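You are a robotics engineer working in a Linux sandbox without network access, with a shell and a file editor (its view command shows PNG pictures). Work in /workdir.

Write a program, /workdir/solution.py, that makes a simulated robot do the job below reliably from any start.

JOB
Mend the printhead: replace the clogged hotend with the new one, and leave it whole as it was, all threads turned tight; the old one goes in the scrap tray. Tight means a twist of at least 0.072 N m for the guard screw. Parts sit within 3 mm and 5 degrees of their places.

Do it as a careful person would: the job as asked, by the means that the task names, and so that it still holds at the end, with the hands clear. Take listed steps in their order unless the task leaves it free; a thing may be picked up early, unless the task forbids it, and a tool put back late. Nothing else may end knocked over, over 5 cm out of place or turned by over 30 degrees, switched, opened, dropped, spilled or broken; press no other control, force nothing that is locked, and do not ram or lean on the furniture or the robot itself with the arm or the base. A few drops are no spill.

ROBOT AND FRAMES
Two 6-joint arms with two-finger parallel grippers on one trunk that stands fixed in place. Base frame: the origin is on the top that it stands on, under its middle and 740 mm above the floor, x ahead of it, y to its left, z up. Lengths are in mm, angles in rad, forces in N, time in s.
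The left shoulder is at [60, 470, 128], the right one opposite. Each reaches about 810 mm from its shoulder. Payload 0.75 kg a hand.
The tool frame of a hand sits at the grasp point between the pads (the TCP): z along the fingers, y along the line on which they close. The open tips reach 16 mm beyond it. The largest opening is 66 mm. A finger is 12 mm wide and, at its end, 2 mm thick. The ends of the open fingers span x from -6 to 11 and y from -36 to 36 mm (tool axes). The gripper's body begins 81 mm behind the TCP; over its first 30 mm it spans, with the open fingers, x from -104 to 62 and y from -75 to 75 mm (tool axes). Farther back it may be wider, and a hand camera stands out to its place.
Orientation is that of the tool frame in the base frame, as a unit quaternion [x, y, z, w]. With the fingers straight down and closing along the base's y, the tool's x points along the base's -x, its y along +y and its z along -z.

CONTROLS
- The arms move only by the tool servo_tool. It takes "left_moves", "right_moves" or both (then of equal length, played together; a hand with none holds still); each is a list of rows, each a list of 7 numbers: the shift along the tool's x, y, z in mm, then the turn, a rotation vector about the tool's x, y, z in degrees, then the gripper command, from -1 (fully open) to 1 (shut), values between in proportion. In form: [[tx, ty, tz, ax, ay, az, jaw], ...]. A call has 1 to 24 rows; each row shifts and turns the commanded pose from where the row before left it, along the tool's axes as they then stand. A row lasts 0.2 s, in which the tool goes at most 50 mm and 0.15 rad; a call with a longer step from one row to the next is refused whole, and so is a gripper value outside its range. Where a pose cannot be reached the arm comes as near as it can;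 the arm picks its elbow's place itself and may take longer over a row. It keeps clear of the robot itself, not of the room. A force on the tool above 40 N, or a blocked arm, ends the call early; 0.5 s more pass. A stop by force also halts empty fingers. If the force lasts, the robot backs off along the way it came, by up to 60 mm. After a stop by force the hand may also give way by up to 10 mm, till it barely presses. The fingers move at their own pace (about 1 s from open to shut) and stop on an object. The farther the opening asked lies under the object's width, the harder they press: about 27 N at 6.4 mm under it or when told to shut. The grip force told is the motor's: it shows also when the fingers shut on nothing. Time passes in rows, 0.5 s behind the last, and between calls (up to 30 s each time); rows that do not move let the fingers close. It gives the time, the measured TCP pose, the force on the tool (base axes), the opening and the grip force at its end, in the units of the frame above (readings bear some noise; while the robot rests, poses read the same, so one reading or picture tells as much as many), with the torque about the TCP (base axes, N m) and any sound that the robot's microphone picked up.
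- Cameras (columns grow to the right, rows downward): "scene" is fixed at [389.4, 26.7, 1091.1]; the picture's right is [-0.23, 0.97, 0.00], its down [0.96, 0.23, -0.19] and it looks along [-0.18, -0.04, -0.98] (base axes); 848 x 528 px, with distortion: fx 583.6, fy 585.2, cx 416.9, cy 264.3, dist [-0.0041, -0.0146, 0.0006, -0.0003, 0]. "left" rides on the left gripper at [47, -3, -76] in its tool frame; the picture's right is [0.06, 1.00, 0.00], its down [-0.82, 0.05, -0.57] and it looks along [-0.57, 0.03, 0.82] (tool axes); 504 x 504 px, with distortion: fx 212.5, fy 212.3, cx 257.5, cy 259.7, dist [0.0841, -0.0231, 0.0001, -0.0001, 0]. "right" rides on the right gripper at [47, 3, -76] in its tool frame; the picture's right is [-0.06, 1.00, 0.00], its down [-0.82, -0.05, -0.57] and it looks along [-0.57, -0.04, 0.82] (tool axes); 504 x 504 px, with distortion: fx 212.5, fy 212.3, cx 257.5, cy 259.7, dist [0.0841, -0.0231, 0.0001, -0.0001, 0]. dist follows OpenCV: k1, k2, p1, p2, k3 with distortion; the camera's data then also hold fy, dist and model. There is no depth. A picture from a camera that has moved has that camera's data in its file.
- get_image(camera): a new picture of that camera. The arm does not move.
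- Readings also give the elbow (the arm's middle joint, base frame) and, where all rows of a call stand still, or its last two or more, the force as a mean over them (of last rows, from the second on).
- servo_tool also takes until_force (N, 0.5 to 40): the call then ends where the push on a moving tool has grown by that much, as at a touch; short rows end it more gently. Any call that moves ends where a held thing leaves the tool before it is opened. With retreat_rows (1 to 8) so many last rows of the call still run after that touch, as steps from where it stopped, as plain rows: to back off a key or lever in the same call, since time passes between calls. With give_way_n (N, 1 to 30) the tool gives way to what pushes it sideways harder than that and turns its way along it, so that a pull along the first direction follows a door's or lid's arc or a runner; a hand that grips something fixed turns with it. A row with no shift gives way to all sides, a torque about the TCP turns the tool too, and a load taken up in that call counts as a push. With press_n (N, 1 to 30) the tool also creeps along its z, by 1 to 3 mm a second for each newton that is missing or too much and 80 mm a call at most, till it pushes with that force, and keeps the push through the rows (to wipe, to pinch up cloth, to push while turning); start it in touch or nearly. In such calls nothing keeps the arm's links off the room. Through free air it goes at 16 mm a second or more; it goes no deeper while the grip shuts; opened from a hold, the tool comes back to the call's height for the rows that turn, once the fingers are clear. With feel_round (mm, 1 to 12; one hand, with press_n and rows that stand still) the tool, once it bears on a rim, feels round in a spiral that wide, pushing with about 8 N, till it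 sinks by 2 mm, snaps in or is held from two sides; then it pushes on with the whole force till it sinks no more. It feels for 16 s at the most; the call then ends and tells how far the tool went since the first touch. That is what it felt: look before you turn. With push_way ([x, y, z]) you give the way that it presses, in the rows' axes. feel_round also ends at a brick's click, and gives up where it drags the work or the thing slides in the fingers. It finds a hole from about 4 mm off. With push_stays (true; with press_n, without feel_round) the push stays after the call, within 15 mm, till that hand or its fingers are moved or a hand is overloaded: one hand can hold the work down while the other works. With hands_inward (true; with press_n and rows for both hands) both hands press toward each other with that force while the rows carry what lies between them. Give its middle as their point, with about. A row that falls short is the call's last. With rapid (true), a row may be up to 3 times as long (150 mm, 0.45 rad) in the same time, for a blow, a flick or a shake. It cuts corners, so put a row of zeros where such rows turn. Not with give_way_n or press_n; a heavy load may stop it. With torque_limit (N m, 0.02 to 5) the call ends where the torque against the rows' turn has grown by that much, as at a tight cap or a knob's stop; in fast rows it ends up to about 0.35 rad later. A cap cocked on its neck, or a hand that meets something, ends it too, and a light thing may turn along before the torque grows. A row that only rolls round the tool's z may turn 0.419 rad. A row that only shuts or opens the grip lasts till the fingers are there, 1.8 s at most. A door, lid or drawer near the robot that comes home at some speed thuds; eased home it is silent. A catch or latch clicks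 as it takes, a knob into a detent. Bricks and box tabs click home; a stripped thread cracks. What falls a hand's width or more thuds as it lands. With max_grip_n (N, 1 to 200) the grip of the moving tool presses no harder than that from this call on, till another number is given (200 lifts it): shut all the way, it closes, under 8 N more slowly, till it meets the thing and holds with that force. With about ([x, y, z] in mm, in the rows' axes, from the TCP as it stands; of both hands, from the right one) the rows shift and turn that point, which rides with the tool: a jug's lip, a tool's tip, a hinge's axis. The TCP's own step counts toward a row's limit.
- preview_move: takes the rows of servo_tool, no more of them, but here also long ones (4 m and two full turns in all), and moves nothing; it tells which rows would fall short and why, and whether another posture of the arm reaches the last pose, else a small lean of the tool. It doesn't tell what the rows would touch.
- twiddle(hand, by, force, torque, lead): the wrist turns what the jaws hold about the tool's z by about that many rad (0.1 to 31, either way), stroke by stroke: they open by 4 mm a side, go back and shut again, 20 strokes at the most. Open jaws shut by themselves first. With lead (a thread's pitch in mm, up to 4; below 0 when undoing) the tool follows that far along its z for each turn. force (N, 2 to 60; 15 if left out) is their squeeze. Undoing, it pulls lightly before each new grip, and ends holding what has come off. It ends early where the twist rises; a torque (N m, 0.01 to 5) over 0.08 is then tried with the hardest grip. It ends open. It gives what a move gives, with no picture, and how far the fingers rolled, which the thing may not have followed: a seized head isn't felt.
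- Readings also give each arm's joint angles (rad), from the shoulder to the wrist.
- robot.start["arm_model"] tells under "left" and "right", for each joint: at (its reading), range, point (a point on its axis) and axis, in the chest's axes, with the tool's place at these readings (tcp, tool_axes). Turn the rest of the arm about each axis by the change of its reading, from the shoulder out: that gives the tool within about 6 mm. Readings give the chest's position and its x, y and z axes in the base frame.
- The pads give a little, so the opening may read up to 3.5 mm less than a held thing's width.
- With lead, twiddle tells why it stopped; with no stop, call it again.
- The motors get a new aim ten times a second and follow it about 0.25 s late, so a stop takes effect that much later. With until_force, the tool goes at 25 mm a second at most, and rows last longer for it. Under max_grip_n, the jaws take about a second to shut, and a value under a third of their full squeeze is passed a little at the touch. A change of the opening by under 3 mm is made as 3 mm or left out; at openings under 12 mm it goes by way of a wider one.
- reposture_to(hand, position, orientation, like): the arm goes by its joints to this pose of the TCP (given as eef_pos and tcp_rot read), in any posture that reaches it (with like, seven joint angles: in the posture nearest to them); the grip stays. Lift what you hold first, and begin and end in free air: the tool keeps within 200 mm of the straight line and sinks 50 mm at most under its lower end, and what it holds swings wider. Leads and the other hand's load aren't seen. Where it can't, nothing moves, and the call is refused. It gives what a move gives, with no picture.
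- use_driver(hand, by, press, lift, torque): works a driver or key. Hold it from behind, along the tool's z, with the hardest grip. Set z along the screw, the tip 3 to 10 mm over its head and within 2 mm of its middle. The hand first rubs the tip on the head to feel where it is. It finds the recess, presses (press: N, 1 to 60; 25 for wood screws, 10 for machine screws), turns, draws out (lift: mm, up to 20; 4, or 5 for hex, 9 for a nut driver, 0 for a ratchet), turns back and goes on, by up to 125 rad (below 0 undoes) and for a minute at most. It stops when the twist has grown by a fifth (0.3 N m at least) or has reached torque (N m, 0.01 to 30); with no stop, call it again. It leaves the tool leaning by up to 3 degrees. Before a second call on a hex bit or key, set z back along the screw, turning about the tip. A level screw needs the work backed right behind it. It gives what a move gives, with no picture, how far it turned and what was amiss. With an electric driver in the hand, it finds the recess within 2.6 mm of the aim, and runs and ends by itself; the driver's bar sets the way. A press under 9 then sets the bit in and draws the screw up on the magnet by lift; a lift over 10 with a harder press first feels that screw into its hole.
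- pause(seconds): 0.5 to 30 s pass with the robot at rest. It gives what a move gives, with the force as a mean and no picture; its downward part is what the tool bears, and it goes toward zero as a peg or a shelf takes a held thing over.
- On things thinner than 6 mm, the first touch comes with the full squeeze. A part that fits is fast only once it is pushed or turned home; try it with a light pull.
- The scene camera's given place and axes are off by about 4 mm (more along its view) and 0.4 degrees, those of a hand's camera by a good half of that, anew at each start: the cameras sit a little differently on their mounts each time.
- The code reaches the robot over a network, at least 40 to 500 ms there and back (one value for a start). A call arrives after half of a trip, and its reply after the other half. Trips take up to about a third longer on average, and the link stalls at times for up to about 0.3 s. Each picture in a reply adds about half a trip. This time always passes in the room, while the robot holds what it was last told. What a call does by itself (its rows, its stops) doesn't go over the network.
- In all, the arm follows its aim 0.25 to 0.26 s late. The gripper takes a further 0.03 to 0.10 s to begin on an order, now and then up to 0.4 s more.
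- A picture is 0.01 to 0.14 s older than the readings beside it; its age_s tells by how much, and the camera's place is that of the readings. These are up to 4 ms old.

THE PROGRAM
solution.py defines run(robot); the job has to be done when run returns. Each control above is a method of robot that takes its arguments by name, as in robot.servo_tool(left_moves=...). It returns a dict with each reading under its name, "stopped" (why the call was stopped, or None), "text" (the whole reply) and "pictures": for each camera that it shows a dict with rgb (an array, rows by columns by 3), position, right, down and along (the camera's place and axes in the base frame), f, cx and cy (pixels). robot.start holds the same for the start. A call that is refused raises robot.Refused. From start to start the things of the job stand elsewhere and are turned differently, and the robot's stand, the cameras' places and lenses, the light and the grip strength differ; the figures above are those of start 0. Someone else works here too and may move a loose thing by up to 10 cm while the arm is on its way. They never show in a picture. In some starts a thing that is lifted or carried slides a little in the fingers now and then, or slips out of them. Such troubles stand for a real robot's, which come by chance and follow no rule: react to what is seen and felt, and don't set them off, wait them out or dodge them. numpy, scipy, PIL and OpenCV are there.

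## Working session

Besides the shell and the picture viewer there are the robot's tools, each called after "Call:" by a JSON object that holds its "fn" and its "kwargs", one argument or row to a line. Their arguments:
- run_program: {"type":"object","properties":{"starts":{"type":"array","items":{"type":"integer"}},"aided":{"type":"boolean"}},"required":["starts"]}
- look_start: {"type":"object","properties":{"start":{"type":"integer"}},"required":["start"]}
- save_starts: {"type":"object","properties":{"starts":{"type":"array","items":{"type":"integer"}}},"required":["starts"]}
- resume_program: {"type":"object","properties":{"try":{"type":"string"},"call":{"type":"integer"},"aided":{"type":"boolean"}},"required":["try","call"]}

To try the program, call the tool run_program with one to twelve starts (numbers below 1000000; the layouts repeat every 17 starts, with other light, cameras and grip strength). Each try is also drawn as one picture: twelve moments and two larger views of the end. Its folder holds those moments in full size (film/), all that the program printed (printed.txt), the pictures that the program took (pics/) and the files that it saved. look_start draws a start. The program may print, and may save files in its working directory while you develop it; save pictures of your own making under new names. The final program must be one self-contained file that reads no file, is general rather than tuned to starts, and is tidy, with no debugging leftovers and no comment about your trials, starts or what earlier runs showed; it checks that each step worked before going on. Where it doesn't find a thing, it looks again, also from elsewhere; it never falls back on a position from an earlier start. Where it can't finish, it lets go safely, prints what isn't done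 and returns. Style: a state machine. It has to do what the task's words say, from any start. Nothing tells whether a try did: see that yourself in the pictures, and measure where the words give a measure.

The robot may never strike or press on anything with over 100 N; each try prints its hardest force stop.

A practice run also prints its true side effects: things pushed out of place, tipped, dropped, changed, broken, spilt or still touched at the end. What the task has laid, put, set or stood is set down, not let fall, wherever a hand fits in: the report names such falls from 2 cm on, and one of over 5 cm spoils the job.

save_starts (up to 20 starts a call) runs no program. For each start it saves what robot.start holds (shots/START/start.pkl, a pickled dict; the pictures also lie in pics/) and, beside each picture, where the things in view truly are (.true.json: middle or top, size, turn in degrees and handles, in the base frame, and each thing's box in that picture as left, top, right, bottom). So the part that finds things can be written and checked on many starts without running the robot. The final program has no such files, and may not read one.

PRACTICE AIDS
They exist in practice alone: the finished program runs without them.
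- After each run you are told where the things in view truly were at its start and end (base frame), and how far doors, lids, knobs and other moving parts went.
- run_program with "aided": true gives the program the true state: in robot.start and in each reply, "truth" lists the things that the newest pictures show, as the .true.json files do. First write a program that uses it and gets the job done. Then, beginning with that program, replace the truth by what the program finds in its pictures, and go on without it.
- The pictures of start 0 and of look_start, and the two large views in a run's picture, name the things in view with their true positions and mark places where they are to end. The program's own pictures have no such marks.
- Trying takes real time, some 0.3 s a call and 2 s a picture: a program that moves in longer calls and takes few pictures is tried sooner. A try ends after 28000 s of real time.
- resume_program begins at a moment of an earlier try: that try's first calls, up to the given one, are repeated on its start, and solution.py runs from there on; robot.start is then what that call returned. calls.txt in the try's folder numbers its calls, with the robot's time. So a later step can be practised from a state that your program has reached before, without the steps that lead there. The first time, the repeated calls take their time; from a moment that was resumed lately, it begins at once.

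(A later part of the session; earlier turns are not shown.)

```bash
cd /workdir; wc -l src/*.py
```

```text
   97 src/10_geometry.py
  323 src/20_vision.py
  160 src/30_shapes.py
  295 src/40_arm.py
  261 src/50_bench.py
  673 src/60_job.py
 1809 total
```

```bash
cd /workdir; cat src/60_job.py
```

```text
# --------------------------------------------------------------------------- the job

PAD = shift(-3.8, 0, 0)
NECK = (POST_X, 0, 35)
BLOCK_TOP, DRIVER_REST, DRIVER_WIDTH, DRIVER_WEIGHT = 70.0, 6.0, 41.3, 4.5
SEATED = (0.4, 0.4, 0.4, 0.005, 0.005, 0.008)
JOLTED = (0.8, 0.8, 0.15, 0.002, 0.002, 0.015)
RETRY_OFFSETS = ((0, 0), (0, 0), (0.6, 0), (-0.6, 0), (0, 0.7), (0, -0.7), (1.2, 0), (-1.2, 0))


class Part(Thing):
    """A part of the printhead, and how it is handled.

    foot is its lowest height when seated, pinch where the fingertips take it, width what the jaws then read,
    and meets how far above its seat it first touches what guides it.
    """

    def __init__(self, name, shape, foot, pinch, yaw, width, opening, meets, leans=(0,)):
        super().__init__(name, shape, -foot)
        self.width, self.opening, self.meets = width, opening, meets
        self.lift = 66 - foot + 4 * (shape is GUARD)
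        self.grasps = [downward(pinch, (yaw + turn) * DEG) @ spin(Y, lean * DEG) @ shift(0, 0, -TIP) @ PAD
                       for lean in leans for turn in (0, 180)]


class Screw(Thing):
    def __init__(self, name, side):
        super().__init__(name, SCREW)
        self.seat, self.state = shift(POST_X, side * POST_Y), "as found"


class Job:
    """The state machine. Each state does one step, checks it, and names the next state."""

    def __init__(self, robot):
        self.robot = robot
        self.arms = [Arm(robot, "left"), Arm(robot, "right")]
        self.near, self.far = self.arms
        self.near.other, self.far.other = self.far, self.near
        self.nest, self.carriage = Thing("printhead", NEST), Thing("carriage", CARRIAGE)
        self.guard = Part("fan guard", GUARD, 50, (-26, 0, 51), 90, 51, 66, 7)
        self.duct = Part("fan duct", DUCT, 10, (-26, 0, 41.3), 90, 50.5, 66, 14)
        self.clamp = Part("neck clamp", CLAMP, 29.3, (-7, 0, 35), 90, 12.7, 30, 22)
        self.old = Part("clogged hotend", OLD_HOTEND, 12, (-29, 0, 18), 180, 20.8, 38, 7, (0, 20, -20, 38, -38))
        self.new = Part("new hotend", NEW_HOTEND, 12, (-29, 0, 18), 180, 20.8, 38, 7, (0, 20, -20, 38, -38))
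        self.fan = Thing("small fan", FAN)
        self.screws = [Screw("left guard screw", 1), Screw("right guard screw", -1)]
        self.driver, self.block = Thing("electric driver", DRIVER, DRIVER_REST), Thing("tool block", BLOCK)
        self.tray, self.leaflet = Thing("scrap tray", TRAY), Thing("leaflet", LEAFLET)
        self.driver.width = DRIVER_WIDTH
        self.bench = Bench(robot, self.arms, self.nest, [
            self.nest, self.carriage, self.old, self.new, self.clamp, self.duct, self.fan, self.guard, *self.screws,
            self.driver, self.block, self.tray, self.leaflet])
        self.room = None
        self.bar = self.bar_as_found = self.driver_home = None

    def run(self, state="survey"):
        failures = dict()
        while state:
            try:
                state = getattr(self, state)()
            except (Trouble, self.robot.Refused) as trouble:
                print(f"{state}: {trouble}")
                failures[state] = failures.get(state, 0) + 1
                if failures[state] > 4:
                    return self.give_up(state)
                self.recover()
        print("done")

    # ---- states

    def survey(self):
        """Lifts both hands, and finds the printhead and what stands in the way."""
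        for arm in self.arms:
            self.rise(arm)
        self.bench.find(self.nest, shape=PRINTHEAD)
        self.carriage.put(self.nest.pose, self.nest, JOLTED)
        for part in (self.old, self.clamp, self.duct, self.guard):
            part.put(self.nest.pose, self.carriage, SEATED)
        self.fan.put(self.nest.pose, self.duct, SEATED)
        for screw in self.screws:
            screw.put(self.nest.pose @ screw.seat, self.guard, SEATED)
        self.near, self.far = sorted(self.arms, key=lambda arm: norm(arm.shoulder - self.nest.middle))
        pictures = [self.bench.scene_picture()] + [arm.picture() for arm in self.arms]
        for thing in (self.leaflet, self.block, self.driver, self.tray, self.new):
            self.bench.spot(thing, pictures)
        return "calibrate"

    def calibrate(self):
        """Learns on the printhead what each arm's readings are off by, and then places all things anew."""
        guard = self.guard.middle
        self.near.stand_doubt = np.array([15, 15, 3, 0.003, 0.003, 0.02])
        self.learn_arm(self.near, [[self.near.facing(guard, turn + twist, tilt, distance + more) for more in (0, 40, 90) for twist in (0, -turn / 3)]
                                   for turn, tilt, distance in ((0, 0, 230), (85, 0, 160), (-85, 0, 160), (0, 25, 180))])
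        change = self.near.anchor()
        self.bench.scene_change = change @ self.bench.scene_change
        for thing in self.bench.things:
            thing.place = change @ thing.place if thing.on is None else thing.place
        self.near.stand_doubt = self.far.stand_doubt
        self.bench.travel(self.near, self.bench.perch(self.near))
        guard = self.guard.middle
        self.learn_arm(self.far, [[self.far.facing(guard, turn, tilt, distance) for distance in (210, 250, 300, 360) for turn in turns]
                                  for tilt, turns in ((15, (0, 20, -20)), (38, (0, 15, -15)), (25, (35, -35, 20, -20)))])
        self.look_round()
        for thing in (self.block, self.driver, self.tray, self.new):
            if thing.place is None:
                self.bench.find(thing)
        return "unscrew"

    def unscrew(self):
        self.work_screws("loose")
        return "guard_off"

    def guard_off(self):
        if self.guard.on is self.carriage:
            self.map_room()
            self.take(self.near, self.guard)
            if not self.draw_off(self.guard):
                for screw in self.screws:
                    screw.state = "as found"
                return "unscrew"
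        self.park(self.guard)
        return "duct_off"

    def duct_off(self):
        self.remove(self.duct)
        self.park(self.duct)
        return "clamp_off"

    def clamp_off(self):
        self.remove(self.clamp)
        self.park(self.clamp)
        return "old_out"

    def old_out(self):
        if self.old.on is self.carriage:
            self.map_room()
        self.remove(self.old)
        if self.old.on is self.near:
            self.hand_over(self.old, self.near, self.far, self.old.grasps)
        return "scrap"

    def scrap(self):
        """Sets the clogged hotend down in the tray."""
        bench, far, old = self.bench, self.far, self.old
        if old.on is not far:
            bench.travel(self.near, bench.perch(self.near))
            self.take(far, old)
            far.move(shift(0, 0, 45) @ far.pose)
            self.check_hold(far, old)
        for _ in range(3):
            frames = (self.tray.pose @ flat(x, y, yaw * DEG, 4 + old.rest) @ shift(32)
                      for x, y in ((0, 0), (12, 0), (-12, 0), (0, 8), (0, -8)) for yaw in range(0, 360, 30))
            options = sorted(([shift(0, 0, up) @ frame @ inverse(old.place) for up in (0, 70)] for frame in frames),
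                             key=lambda poses: abs(far.joints(poses[0])[5]) // 0.9)
            poses = bench.choose(far, options, opening=old.opening, ignore=[self.tray], table=False)
            if not poses:
                raise Trouble("no way into the scrap tray")
            bench.travel(far, poses[1])
            if bench.sight(far, self.tray):
                break
        self.lay(far, old, poses[0] @ old.place)
        old.put(old.pose, self.tray)
        if bench.observe(far, self.tray)[self.tray] < 0.4 or np.abs(apply(old.place, (-32, 0, 0))[:2]).max() > 40:
            raise Trouble("the clogged hotend is not seen to lie in the tray")
        bench.travel(far, bench.perch(far))
        return "fetch_new"

    def fetch_new(self):
        """Sees to it that the new hotend lies where the near hand can take it the right way round."""
        new, wanted = self.new, self.new.grasps[:1]
        holder = new.on if new.on in self.arms else None
        if not holder and self.grasp_for(self.near, new, new.pose, wanted, least=9) is None:
            holder = next((arm for arm in (self.near, self.far) if self.grasp_for(arm, new, new.pose, new.grasps, least=9) is not None), self.far)
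            self.map_room()
            self.take(holder, new)
            holder.move(shift(0, 0, 35) @ holder.pose)
        if holder:
            self.hand_over(new, holder, self.near, wanted)
            self.bench.travel(holder, self.bench.perch(holder))
        return "new_in"

    def new_in(self):
        if self.new.on is None and self.grasp_for(self.near, self.new, self.new.pose, self.new.grasps[:1]) is None:
            return "fetch_new"
        self.install(self.new, self.new.grasps[:1])
        return "clamp_on"

    def clamp_on(self):
        self.install(self.clamp)
        return "duct_on"

    def duct_on(self):
        self.install(self.duct)
        return "guard_on"

    def guard_on(self):
        self.install(self.guard)
        return "tighten"

    def tighten(self):
        self.work_screws("tight")
        return "finish"

    def finish(self):
        for arm in self.arms:
            self.bench.travel(arm, self.bench.perch(arm))
        return None

    # ---- getting one's bearings

    def rise(self, arm):
        """Leans the arm back, which lifts the hand out of whatever it is among, and takes it to its perch."""
        q = arm.joints(arm.read)
        leans = (q - np.array([0, lean, 0, 0, 0, 0]) for lean in np.arange(0.04, 0.8, 0.04))
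        path = list(itertools.takewhile(lambda leant: arm.forward(leant)[2, 3] < 360, leans))
        arm.follow(path or [q], FULL_OPENING)
        self.bench.travel(arm, self.bench.perch(arm), FULL_OPENING)

    def learn_arm(self, arm, views):
        """Looks at the printhead from one pose out of each list of views."""
        chosen = [poses[0] for poses in (self.bench.choose(arm, ([view] for view in options), good=45, least=20) for options in views) if poses]
        if not any(self.bench.travel(arm, view) and arm.calibrate_camera() for view in chosen):
            raise Trouble(f"the {arm.side} camera does not show its fingers")
        for view in chosen:
            self.bench.travel(arm, view)
            doubt = ((14, 0.07), (6, 0.04), (3, 0.015))[min(len(arm.sightings), 2)]
            self.bench.observe(arm, hand=doubt)
        if len(arm.sightings) < 2:
            raise Trouble(f"the {arm.side} camera does not show the printhead")

    def look_round(self):
        """Takes the free hands to their perches, and looks again for all that stands loose on the table."""
        free = [arm for arm in (self.far, self.near) if not self.bench.load(arm)]
        pictures = [arm.picture() for arm in free if self.bench.travel(arm, self.bench.perch(arm), FULL_OPENING, must=False)]
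        pictures.append(self.bench.scene_picture())
        for thing in self.bench.all:
            if thing.on is None and thing is not self.nest and (thing.place is not None or thing in (self.leaflet, self.tray, self.block, self.driver, self.new)):
                self.bench.spot(thing, pictures, None if thing.place is None else 150)

    def map_room(self):
        """Notes where the table is bare."""
        for arm in self.arms:
            self.bench.travel(arm, self.bench.perch(arm), FULL_OPENING)
        self.room = Room([arm.picture() for arm in self.arms] + [self.bench.scene_picture()])

    # ---- taking and laying parts

    def grasp_for(self, arm, part, frame, grasps, least=4):
        """The best of the grasps for a part that lies at frame, or None."""
        ignore = [part, arm.other] + [self.nest] * int(part.on is self.carriage)
        options = ([frame @ grasp, shift(0, 0, 45) @ frame @ grasp] for grasp in grasps)
        poses = self.bench.choose(arm, options, 16, least, ignore=ignore, opening=part.opening, table=False, laden=False)
        return poses and inverse(frame) @ poses[0]

    def take(self, arm, part, grasps=None):
        """Shuts the fingers on a part, where it sits or lies."""
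        bench, seated = self.bench, part.on is self.carriage
        grasps = sorted(grasps or part.grasps, key=lambda grasp: (round(tilt_of(grasp), 1), abs(arm.joints(part.pose @ grasp)[5]) > 2.2))
        for _ in range(4):
            grasp = self.grasp_for(arm, part, part.pose, grasps)
            if grasp is None:
                raise Trouble(f"the {arm.side} hand cannot get at the {part.name}")
            bench.travel(arm, shift(0, 0, 45) @ part.pose @ grasp, part.opening)
            if not seated:
                part.doubt = part.doubt + np.diag(ON_TABLE) ** 2
            if bench.observe(arm) if seated else bench.sight(arm, part):
                break
        arm.move(shift(0, 0, 17) @ part.pose @ grasp, 14)
        if not seated:
            part.loosen((1.5, 1.5, 1, 0.006, 0.006, 0.03))
        if bench.observe(arm, part)[part] < 0.45 and not seated:
            raise Trouble(f"the {part.name} is gone from under the hand")
        arm.settle(shift(0, 0, 0 if seated else 4) @ part.pose @ grasp, 0.6 if seated else 1.2, 5, (0, 0, TIP))
        if not seated:
            arm.nudge(-2 * Z, -4 * Z)
        if abs(arm.grip(0) - part.width) > 2.5:
            arm.grip(part.opening)
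            raise Trouble(f"the fingers did not shut on the {part.name} as they should")
        part.put(part.pose, arm, IN_HAND)

    def check_hold(self, arm, thing):
        """Makes sure that a thing is still in the fingers, and sees how it lies there now."""
        if arm.opening < thing.width - 4:
            raise Trouble(f"the {thing.name} has slipped from the fingers")
        picture, before, fits = arm.picture(), thing.place, []
        for doubt in (IN_HAND, (5, 5, 5, 0.15, 0.15, 0.15)):
            thing.put(arm.pose @ before, arm, doubt)
            share = self.bench.observe(arm, thing, picture=picture)[thing]
            fits.append((share - 0.08 * len(fits), thing.place, thing.doubt))
            if share > 0.7:
                break
        _, thing.place, thing.doubt = max(fits, key=lambda fit: fit[0])

    def raised(self, part):
        """How far a part is above its seat, in line with the posts."""
        return apply(inverse(self.carriage.pose) @ part.pose, NECK)[2] - NECK[2]

    def draw_off(self, part):
        """Lifts a part that the fingers hold off the carriage, rocking it where it binds. If it won't come, lets go."""
        arm, start = self.near, self.near.pose
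        posts = apply(self.carriage.pose, (POST_X, 0, 42))
        rockings = [(X, 2.5), (Z, 1.5), (X, 2.5), (Y, 2)] if part is not self.guard else []
        for height in (8, part.meets + 4):
            arm.move(shift(0, 0, height) @ start, 2.5, touch=True)
            for axis, angle in rockings:
                if arm.pose[2, 3] - start[2, 3] > height - 2.7:
< truncated lines 310-367 >
...ards, axis=1))][:500]:
                for yaw in yaws:
                    frame = flat(*cell, yaw, part.rest) @ shift(-part.grasps[0][0, 3])
                    points = apply(frame, footprint)
                    if self.room(points).min() > 13 and all(np.linalg.norm(points[:, :2] - other, axis=1).min() > 75 for other in waiting):
                        poses = [shift(0, 0, up) @ frame @ inverse(part.place) for up in (0, 50)]
                        if all(map(arm.reaches, poses)) and suits(frame):
                            yield poses

        poses = self.bench.choose(arm, options(), 26, 8, opening=part.opening, table=False)
        if not poses:
            raise Trouble(f"no room on the table for the {part.name}")
        return poses[0] @ part.place

    def park(self, part):
        if part.on is self.near:
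            side = unit(self.near.shoulder[:2] - self.nest.middle[:2])
            yaws = yaw_of(self.nest.pose) + np.array([0, 45, -45, 90, -90]) * DEG
            self.lay(self.near, part, self.free_spot(self.near, part, self.guard_place[:2] + 130 * side, yaws))
            self.bench.sight(self.near, part)

    @property
    def guard_place(self):
        return apply(self.nest.pose, GUARD.mark)

    def hand_over(self, part, giver, taker, grasps):
        """Lays a hotend down where the taker can get at it by one of the grasps."""
        def suits(frame):
            return self.grasp_for(taker, part, frame, grasps, least=14) is not None

        yaws = yaw_of(part.pose) + np.array([0, 45, -45, 90, -90, 135, -135, 180]) * DEG
        self.lay(giver, part, self.free_spot(giver, part, (self.nest.middle[0], 0), yaws, suits))
        self.bench.sight(giver, part)

    # ---- putting parts in

    def install(self, part, grasps=None):
        """Takes a part from the table, or off again if it sits askew, and lowers it onto its seat."""
        arm, bench = self.near, self.bench
        self.remove(part, grasps)
        if part.on is not arm:
            self.take(arm, part, grasps)
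            arm.move(shift(0, 0, 30) @ arm.pose, 10)

        def aim(height, offset=(0, 0)):
            return self.carriage.pose @ shift(*offset, height) @ inverse(part.place)

        bench.travel(arm, aim(part.lift + 6))
        self.check_hold(arm, part)
        arm.move(aim(part.meets + 6), 10)
        for offset in RETRY_OFFSETS:
            self.check_hold(arm, part)
            arm.settle(aim(part.meets + 2, offset), 0.5, 4, apply(part.place, NECK))
            if self.lower(part) < part.meets - 3:
                break
            arm.move(aim(part.meets + 6), 4)
        else:
            raise Trouble(f"the {part.name} does not find its seat")
        self.let_go(arm, part, self.carriage.pose, self.carriage)
        self.check_seated(part)

    def lower(self, part):
        """Lowers a part from just above its guides for as long as it sinks. Gives how high it is left."""
        arm, height = self.near, part.meets
        arm.nudge(-2.5 * Z, -5.5 * Z)
        for _ in range(3):
            if part in (self.clamp, self.duct):
                arm.feel(3, 5)
            self.check_hold(arm, part)
            height, before = self.raised(part), height
            if height < 1 or before - height < 1.5:
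                break
            if part not in (self.clamp, self.duct):
                arm.nudge(*np.linspace(0, -(height + 1) * Z, 3)[1:])
        return height

    def check_seated(self, part):
        self.carriage.loosen(JOLTED)
        part.loosen((1, 1, 2.5, 0.03, 0.03, 0.02))
        share = self.bench.observe(self.near, part)[part]
        if share < 0.55 or self.raised(part) > 1.8 or tilt_of(part.place) > 3 * DEG:
            raise Trouble(f"the {part.name} does not sit right")
        part.put(self.carriage.pose, self.carriage, SEATED)

    # ---- the electric driver

    def work_screws(self, wanted):
        if any(screw.state != wanted for screw in self.screws):
            self.take_driver()
            self.set_bar(wanted == "tight")
            for screw in sorted(self.screws, key=lambda screw: norm(screw.middle - self.far.shoulder)):
                if screw.state != wanted:
                    self.turn_screw(screw, wanted)
        if self.driver.on is self.far:
            self.set_bar(self.bar_as_found)
            self.stow_driver()

    def over(self, screw, height, turn=0.0):
        """The driver's pose with its tip so high over a screw's head."""
        point = screw.middle + Z * height
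        return flat(*point[:2], self.far.heading(point) - np.pi / 2 + turn, point[2])

    def read_bar(self, picture):
        """Sees toward which side the bar's red end points, and whether it sticks out."""
        frame = inverse(picture.camera) @ self.driver.pose
        bars = list(itertools.product((1, -1), (False, True)))
        nudged = [frame @ shift(x, 0, z) for x in (0, -1, 1) for z in (0, -1, 1)]
        self.bar = max(bars, key=lambda bar: contrast(picture, bar_shape(*bar), nudged, 1.6).max())

    def take_driver(self):
        bench, far, driver = self.bench, self.far, self.driver
        if driver.on is far:
            return
        holds = [leaning((0, 0, 146), np.pi / 2, tilt * DEG) for tilt in (36, 40, 44, 48)]
        hold = next((hold for hold in holds if all(far.reaches(self.over(screw, 35) @ hold) for screw in self.screws)), holds[-1])
        for _ in range(4):
            ways = sorted((driver.pose, driver.pose @ spin(Z, np.pi)), key=lambda way: -way[:2, 1] @ (driver.middle - far.shoulder)[:2])
            poses = bench.choose(far, ([way @ hold @ shift(0, 0, -back) for back in (0, 75)] for way in ways), 8, 0, ignore=[driver], opening=FULL_OPENING)
            if not poses:
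                raise Trouble("the far hand cannot get at the driver")
            driver.put(poses[0] @ inverse(hold), doubt=(5, 5, 2, 0.03, 0.03, 0.08))
            bench.travel(far, poses[1], FULL_OPENING)
            if bench.sight(far, driver):
                break
        far.move(driver.pose @ hold @ shift(0, 0, -38), 14)
        driver.loosen((2, 2, 1.5, 0.02, 0.02, 0.04))
        self.block.put(flat(*apply(driver.pose, (0, 0, 60))[:2], yaw_of(self.block.pose)))
        picture = far.picture()
        if bench.observe(far, driver, self.block, picture=picture)[driver] < 0.5:
            raise Trouble("the driver is gone from before the hand")
        self.read_bar(picture)
        self.bar_as_found = self.bar[1] if self.bar_as_found is None else self.bar_as_found
        self.driver_home = inverse(self.block.pose) @ flat(*self.block.pose[:2, 3], yaw_of(driver.pose))
        far.move(driver.pose @ hold, 10, touch=True)
        far.settle(driver.pose @ hold, 0.8, 3)
        if abs(far.grip(0) - driver.width) > 3:
            far.grip(FULL_OPENING)
            raise Trouble("the fingers did not shut on the driver as they should")
        driver.put(driver.pose, far)
        far.weight, start = DRIVER_WEIGHT, far.pose
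        for height, step in ((10, 3), (35, 8), (62, 8), (BLOCK_TOP + 24, 13)):
            far.move(shift(0, 0, height) @ start, step)
        self.check_hold(far, driver)

    def stow_driver(self):
        bench, far, driver, block = self.bench, self.far, self.driver, self.block

        def aim(height, x=0, y=0):
            return block.pose @ self.driver_home @ shift(x, y, height) @ inverse(driver.place)

        for _ in range(3):
            poses = bench.choose(far, ([aim(BLOCK_TOP + 26, x, y)] for y in (-62, -45) for x in (22, -22)), 14, 0)
            bench.travel(far, poses[0] if poses else aim(BLOCK_TOP + 26))
            self.check_hold(far, driver)
            block.loosen(ON_TABLE)
            if bench.sight(far, block):
                break
        far.move(aim(BLOCK_TOP + 16), 14)
        tip = driver.place[:3, 3]
        for x, y in ((0, 0), (0, 3.5), (0, -3.5), (3.5, 0), (-3.5, 0), (0, 7), (0, -7)):
            far.move(aim(BLOCK_TOP + 9, x, y), 5)
            far.settle(aim(BLOCK_TOP + 5, x, y), 0.9, 4, tip)
            far.move(aim(BLOCK_TOP - 6, x, y), 3, touch=True)
            if driver.pose[2, 3] < block.pose[2, 3] + BLOCK_TOP - 3:
                break
        else:
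            raise Trouble("the driver does not find its hole")
        for height in (BLOCK_TOP - 16, 14, DRIVER_REST - 1):
            far.move(aim(height, x, y), 7 if height > 10 else 3, touch=True)
            if driver.pose[2, 3] > block.pose[2, 3] + height + 6:
                raise Trouble("the driver does not go into its hole")
        far.weight = 0.0
        far.ease()
        far.grip(FULL_OPENING)
        driver.put(level(driver.pose, DRIVER_REST), doubt=(3, 3, 2, 0.03, 0.03, 0.05))
        far.move(far.pose @ shift(0, 0, -75), 14)
        bench.sight(far, driver)

    def set_bar(self, driving):
        """Pinches the bar's end in with the near hand, while the far hand holds the driver out to it."""
        bench, near, far, driver = self.bench, self.near, self.far, self.driver
        if self.bar[1] == driving:
            return
        side = -self.bar[0] if driving else self.bar[0]
        pinch = leaning((3 * side, -5, 109), -np.pi / 2, 70 * DEG) @ spin(Z, -side * 14 * DEG) @ shift(0, 0, -TIP) @ PAD
        yaw = far.heading(near.shoulder) - np.pi / 2
        stations = [flat(x, y, yaw, z) @ spin(X, 15 * DEG) @ shift(0, 0, -102)
                    for z in (260, 300) for x in (170, 140, 210, 250) for y in (0, 40, -40)]
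        near_gap = bench.clearance(near, [far], FULL_OPENING)
        fitting = [station for station in stations
                   if all(near.reaches(tool) and near_gap(near.joints(tool)) > MARGIN for tool in (station @ pinch, station @ pinch @ shift(0, 0, -70)))]
        bench.travel(near, bench.perch(near), FULL_OPENING)
        poses = bench.choose(far, ([station @ inverse(driver.place)] for station in fitting))
        if not poses:
            raise Trouble("no room to switch the driver")
        bench.travel(far, poses[0])
        self.check_hold(far, driver)
        bench.travel(near, driver.pose @ pinch @ shift(0, 0, -70), meet=True)
        for back, doubt in ((32, (5, 5, 5, 0.03, 0.03, 0.03)), (0, (2, 2, 2, 0.02, 0.02, 0.02))):
            driver.loosen(doubt)
            if bench.observe(near, driver)[driver] < 0.45:
                raise Trouble("the near camera does not show the driver")
            near.move(driver.pose @ pinch @ shift(0, 0, -back), 10)
            near.move(driver.pose @ pinch @ shift(0, 0, -back))
        for force in (8, 18, 32):
            if near.grip(0, max_grip_n=force) < 47.5 or "click" in near.heard:
                break
        near.grip(FULL_OPENING, max_grip_n=200)
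        near.move(near.pose @ shift(0, 0, -70), 14)
        driver.loosen(IN_HAND)
        picture = near.picture()
        bench.observe(near, driver, picture=picture)
        self.read_bar(picture)
        bench.travel(near, bench.perch(near), meet=True)
        self.check_hold(far, driver)
        if self.bar[1] != driving:
            raise Trouble("the driver's bar did not switch")

    def turn_screw(self, screw, wanted):
        """Sets the bit into a screw under the eyes of both hands, and pushes, which makes the driver run."""
        bench, near, far, driver = self.bench, self.near, self.far, self.driver
        hovers = ([self.over(screw, 24, turn * DEG) @ inverse(driver.place)] for turn in (0, 10, -10, 20, -20))
        poses = bench.choose(far, hovers, ignore=[self.nest, near])
        if not poses:
            raise Trouble(f"the driver does not reach the {screw.name}")
        turn = yaw_of(poses[0] @ driver.place) - yaw_of(self.over(screw, 0))

        def aim(height):
            return self.over(screw, height, turn) @ inverse(driver.place)

        def watch(view):
            bench.travel(near, view, FULL_OPENING, meet=True)
            if bench.observe(near, driver, screw)[driver] < 0.45:
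                raise Trouble("the near camera does not show the bit")

        bench.travel(far, poses[0])
        self.check_hold(far, driver)
        far.move(aim(12), 6)
        pairs = ([near.facing(screw.middle, side + swing, tilt, distance, 33) for side in (40, -40)]
                 for swing in (0, 20, -20, 40, -40) for distance in (235, 265) for tilt in (22, 12))
        views = bench.choose(near, pairs, 18, 8)
        if not views:
            raise Trouble(f"no clear view of the {screw.name}")
        for _ in range(5):
            views.sort(key=lambda view: norm(view[:3, 3] - near.pose[:3, 3]))
            driver.loosen((2, 2, 2, 0.01, 0.01, 0.01))
            watch(views[0])
            watch(views[1])
            ran = self.set_bit(screw, aim) and self.run_driver(wanted)
            far.dip(-9, driver.place[:3, 3])
            far.move(aim(14), 4)
            self.check_hold(far, driver)
            height = self.screw_height(screw)
            if ran and (height > THREAD - 1.3 if wanted == "loose" else height < 1.3):
                screw.state = wanted
                far.move(aim(24), 7)
                return
        raise Trouble(f"the {screw.name} does not turn {wanted}")

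    def set_bit(self, screw, aim):
        """Lowers the bit lightly onto a screw. Tells whether it came to stand in the recess."""
        far, driver = self.far, self.driver
        for within in (1.2, 0.8):
            far.settle(aim(4), within, 3, driver.place[:3, 3])
            self.bench.observe(self.near, driver)
        far.nudge(-3 * Z, -6 * Z, -9 * Z)
        miss = driver.pose[:3, 3] - screw.middle
        return norm(miss[:2]) < 2 and -3.7 < miss[2] < 1.5

    def run_driver(self, wanted):
        """Pushes on the driver till the bit has gone the length of the thread and goes no farther."""
        start, gone = self.driver.pose[:3, 3], []
        for _ in self.far.press([4, 8] + [13] * 16):
            way = self.driver.pose[:3, 3] - start
            if norm(way[:2]) > 5:
                return False
            gone.append(way[2] if wanted == "loose" else -way[2])
            if len(gone) > 8 and gone[-1] - gone[-4] < 0.4:
                break
        return True

    def screw_height(self, screw):
        """Sees how far a screw stands above its tight place."""
        screw.loosen((0.5, 0.5, 3, 0.003, 0.003, 0.003))
        self.bench.observe(self.near, screw)
        return apply(inverse(self.carriage.pose), screw.middle)[2] - HEAD_TOP

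    # ---- when a step fails

    def recover(self):
        """Notes what the hands have lost, lifts them clear, and looks at everything anew."""
        for arm in self.arms:
            arm.ease()
            for thing in self.bench.things:
                if thing.on is arm and arm.opening < thing.width - 4:
                    thing.put(level(thing.pose, thing.rest))
                    arm.weight = 0.0
            if arm.pose[2, 3] < 110:
                arm.move(shift(0, 0, 45) @ arm.pose, 12)
        self.look_round()

    def give_up(self, state):
        pass


def run(robot):
    Job(robot).run()
```

```bash
cd /workdir; sed -n 300,372p src/60_job.py
```

```text
    def draw_off(self, part):
        """Lifts a part that the fingers hold off the carriage, rocking it where it binds. If it won't come, lets go."""
        arm, start = self.near, self.near.pose
        posts = apply(self.carriage.pose, (POST_X, 0, 42))
        rockings = [(X, 2.5), (Z, 1.5), (X, 2.5), (Y, 2)] if part is not self.guard else []
        for height in (8, part.meets + 4):
            arm.move(shift(0, 0, height) @ start, 2.5, touch=True)
            for axis, angle in rockings:
                if arm.pose[2, 3] - start[2, 3] > height - 2.7:
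                    break
                turns = [spin(self.carriage.pose[:3, :3] @ axis, side * angle * DEG) for side in (1, 1, 1, -1, -1, -1) * 2 + (0, 0)]
                arm.follow([arm.joints(arm.reading_for(shift(0, 0, height) @ about(posts, turn) @ start)) for turn in turns], touch=True)
            self.carriage.loosen((0.8, 0.8, 1.5, 0.02, 0.02, 0.015))
            self.check_hold(arm, part)
            stuck = self.carriage.place[2, 3] > 1.5 or tilt_of(self.carriage.place) > 0.025 or self.raised(part) < height - 4.5
            self.carriage.place = level(self.carriage.place, 0)
            self.carriage.loosen(JOLTED)
            if stuck:
                arm.move(shift(0, 0, 1) @ start, 3, touch=True)
                self.let_go(arm, part, self.carriage.pose, self.carriage)
                return False
        arm.move(shift(0, 0, part.lift) @ start, 8)
        self.check_hold(arm, part)
        return True

    def remove(self, part, grasps=None):
        """Takes a part off the carriage, with a fresh grip as often as it binds."""
        for _ in range(6):
            if part.on is not self.carriage:
                return
            self.take(self.near, part, grasps)
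            self.draw_off(part)
        if part.on is self.carriage:
            raise Trouble(f"the {part.name} does not come off")

    def let_go(self, arm, part, frame, on=None):
        arm.ease()
        arm.grip(part.opening)
        part.put(frame, on, SEATED if on is self.carriage else ON_TABLE)
        arm.move(shift(0, 0, 45) @ arm.pose, 12)

    def lay(self, arm, part, frame):
        """Sets a part down at a level pose, feeling for the ground."""
        def aim(height):
            return shift(0, 0, height) @ frame @ inverse(part.place)

        self.bench.travel(arm, aim(45))
        self.check_hold(arm, part)
        arm.move(aim(7), 13)
        for height in (-2, -4.5, -7):
            arm.move(aim(height), 2.5, touch=True)
            if arm.pose[2, 3] - aim(height)[2, 3] > 1.8:
                break
        if arm.pose[2, 3] - aim(0)[2, 3] > 5:
            raise Trouble(f"something is in the way under the {part.name}")
        self.let_go(arm, part, level(part.pose, frame[2, 3]))

    def free_spot(self, arm, part, towards, yaws, suits=lambda frame: True):
        """A place on the bare table, as near to a point as may be, for the part that a hand holds."""
        fingers = np.array([(0, side * (part.opening / 2 + 8), TIP) for side in (1, -1)])
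        footprint = np.vstack([part.shape.points, apply(inverse(part.place), fingers)])
        waiting = [thing.middle[:2] for thing in (self.new, self.old) if thing.on is None]
        cells = grid(np.arange(-150, 450, 15), np.arange(-420, 421, 15))
        cells = cells[self.room(cells) > 14]

        def options():
            for cell in cells[np.argsort(np.linalg.norm(cells - towards, axis=1))][:500]:
                for yaw in yaws:
                    frame = flat(*cell, yaw, part.rest) @ shift(-part.grasps[0][0, 3])
                    points = apply(frame, footprint)
                    if self.room(points).min() > 13 and all(np.linalg.norm(points[:, :2] - other, axis=1).min() > 75 for other in waiting):
                        poses = [shift(0, 0, up) @ frame @ inverse(part.place) for up in (0, 50)]
```

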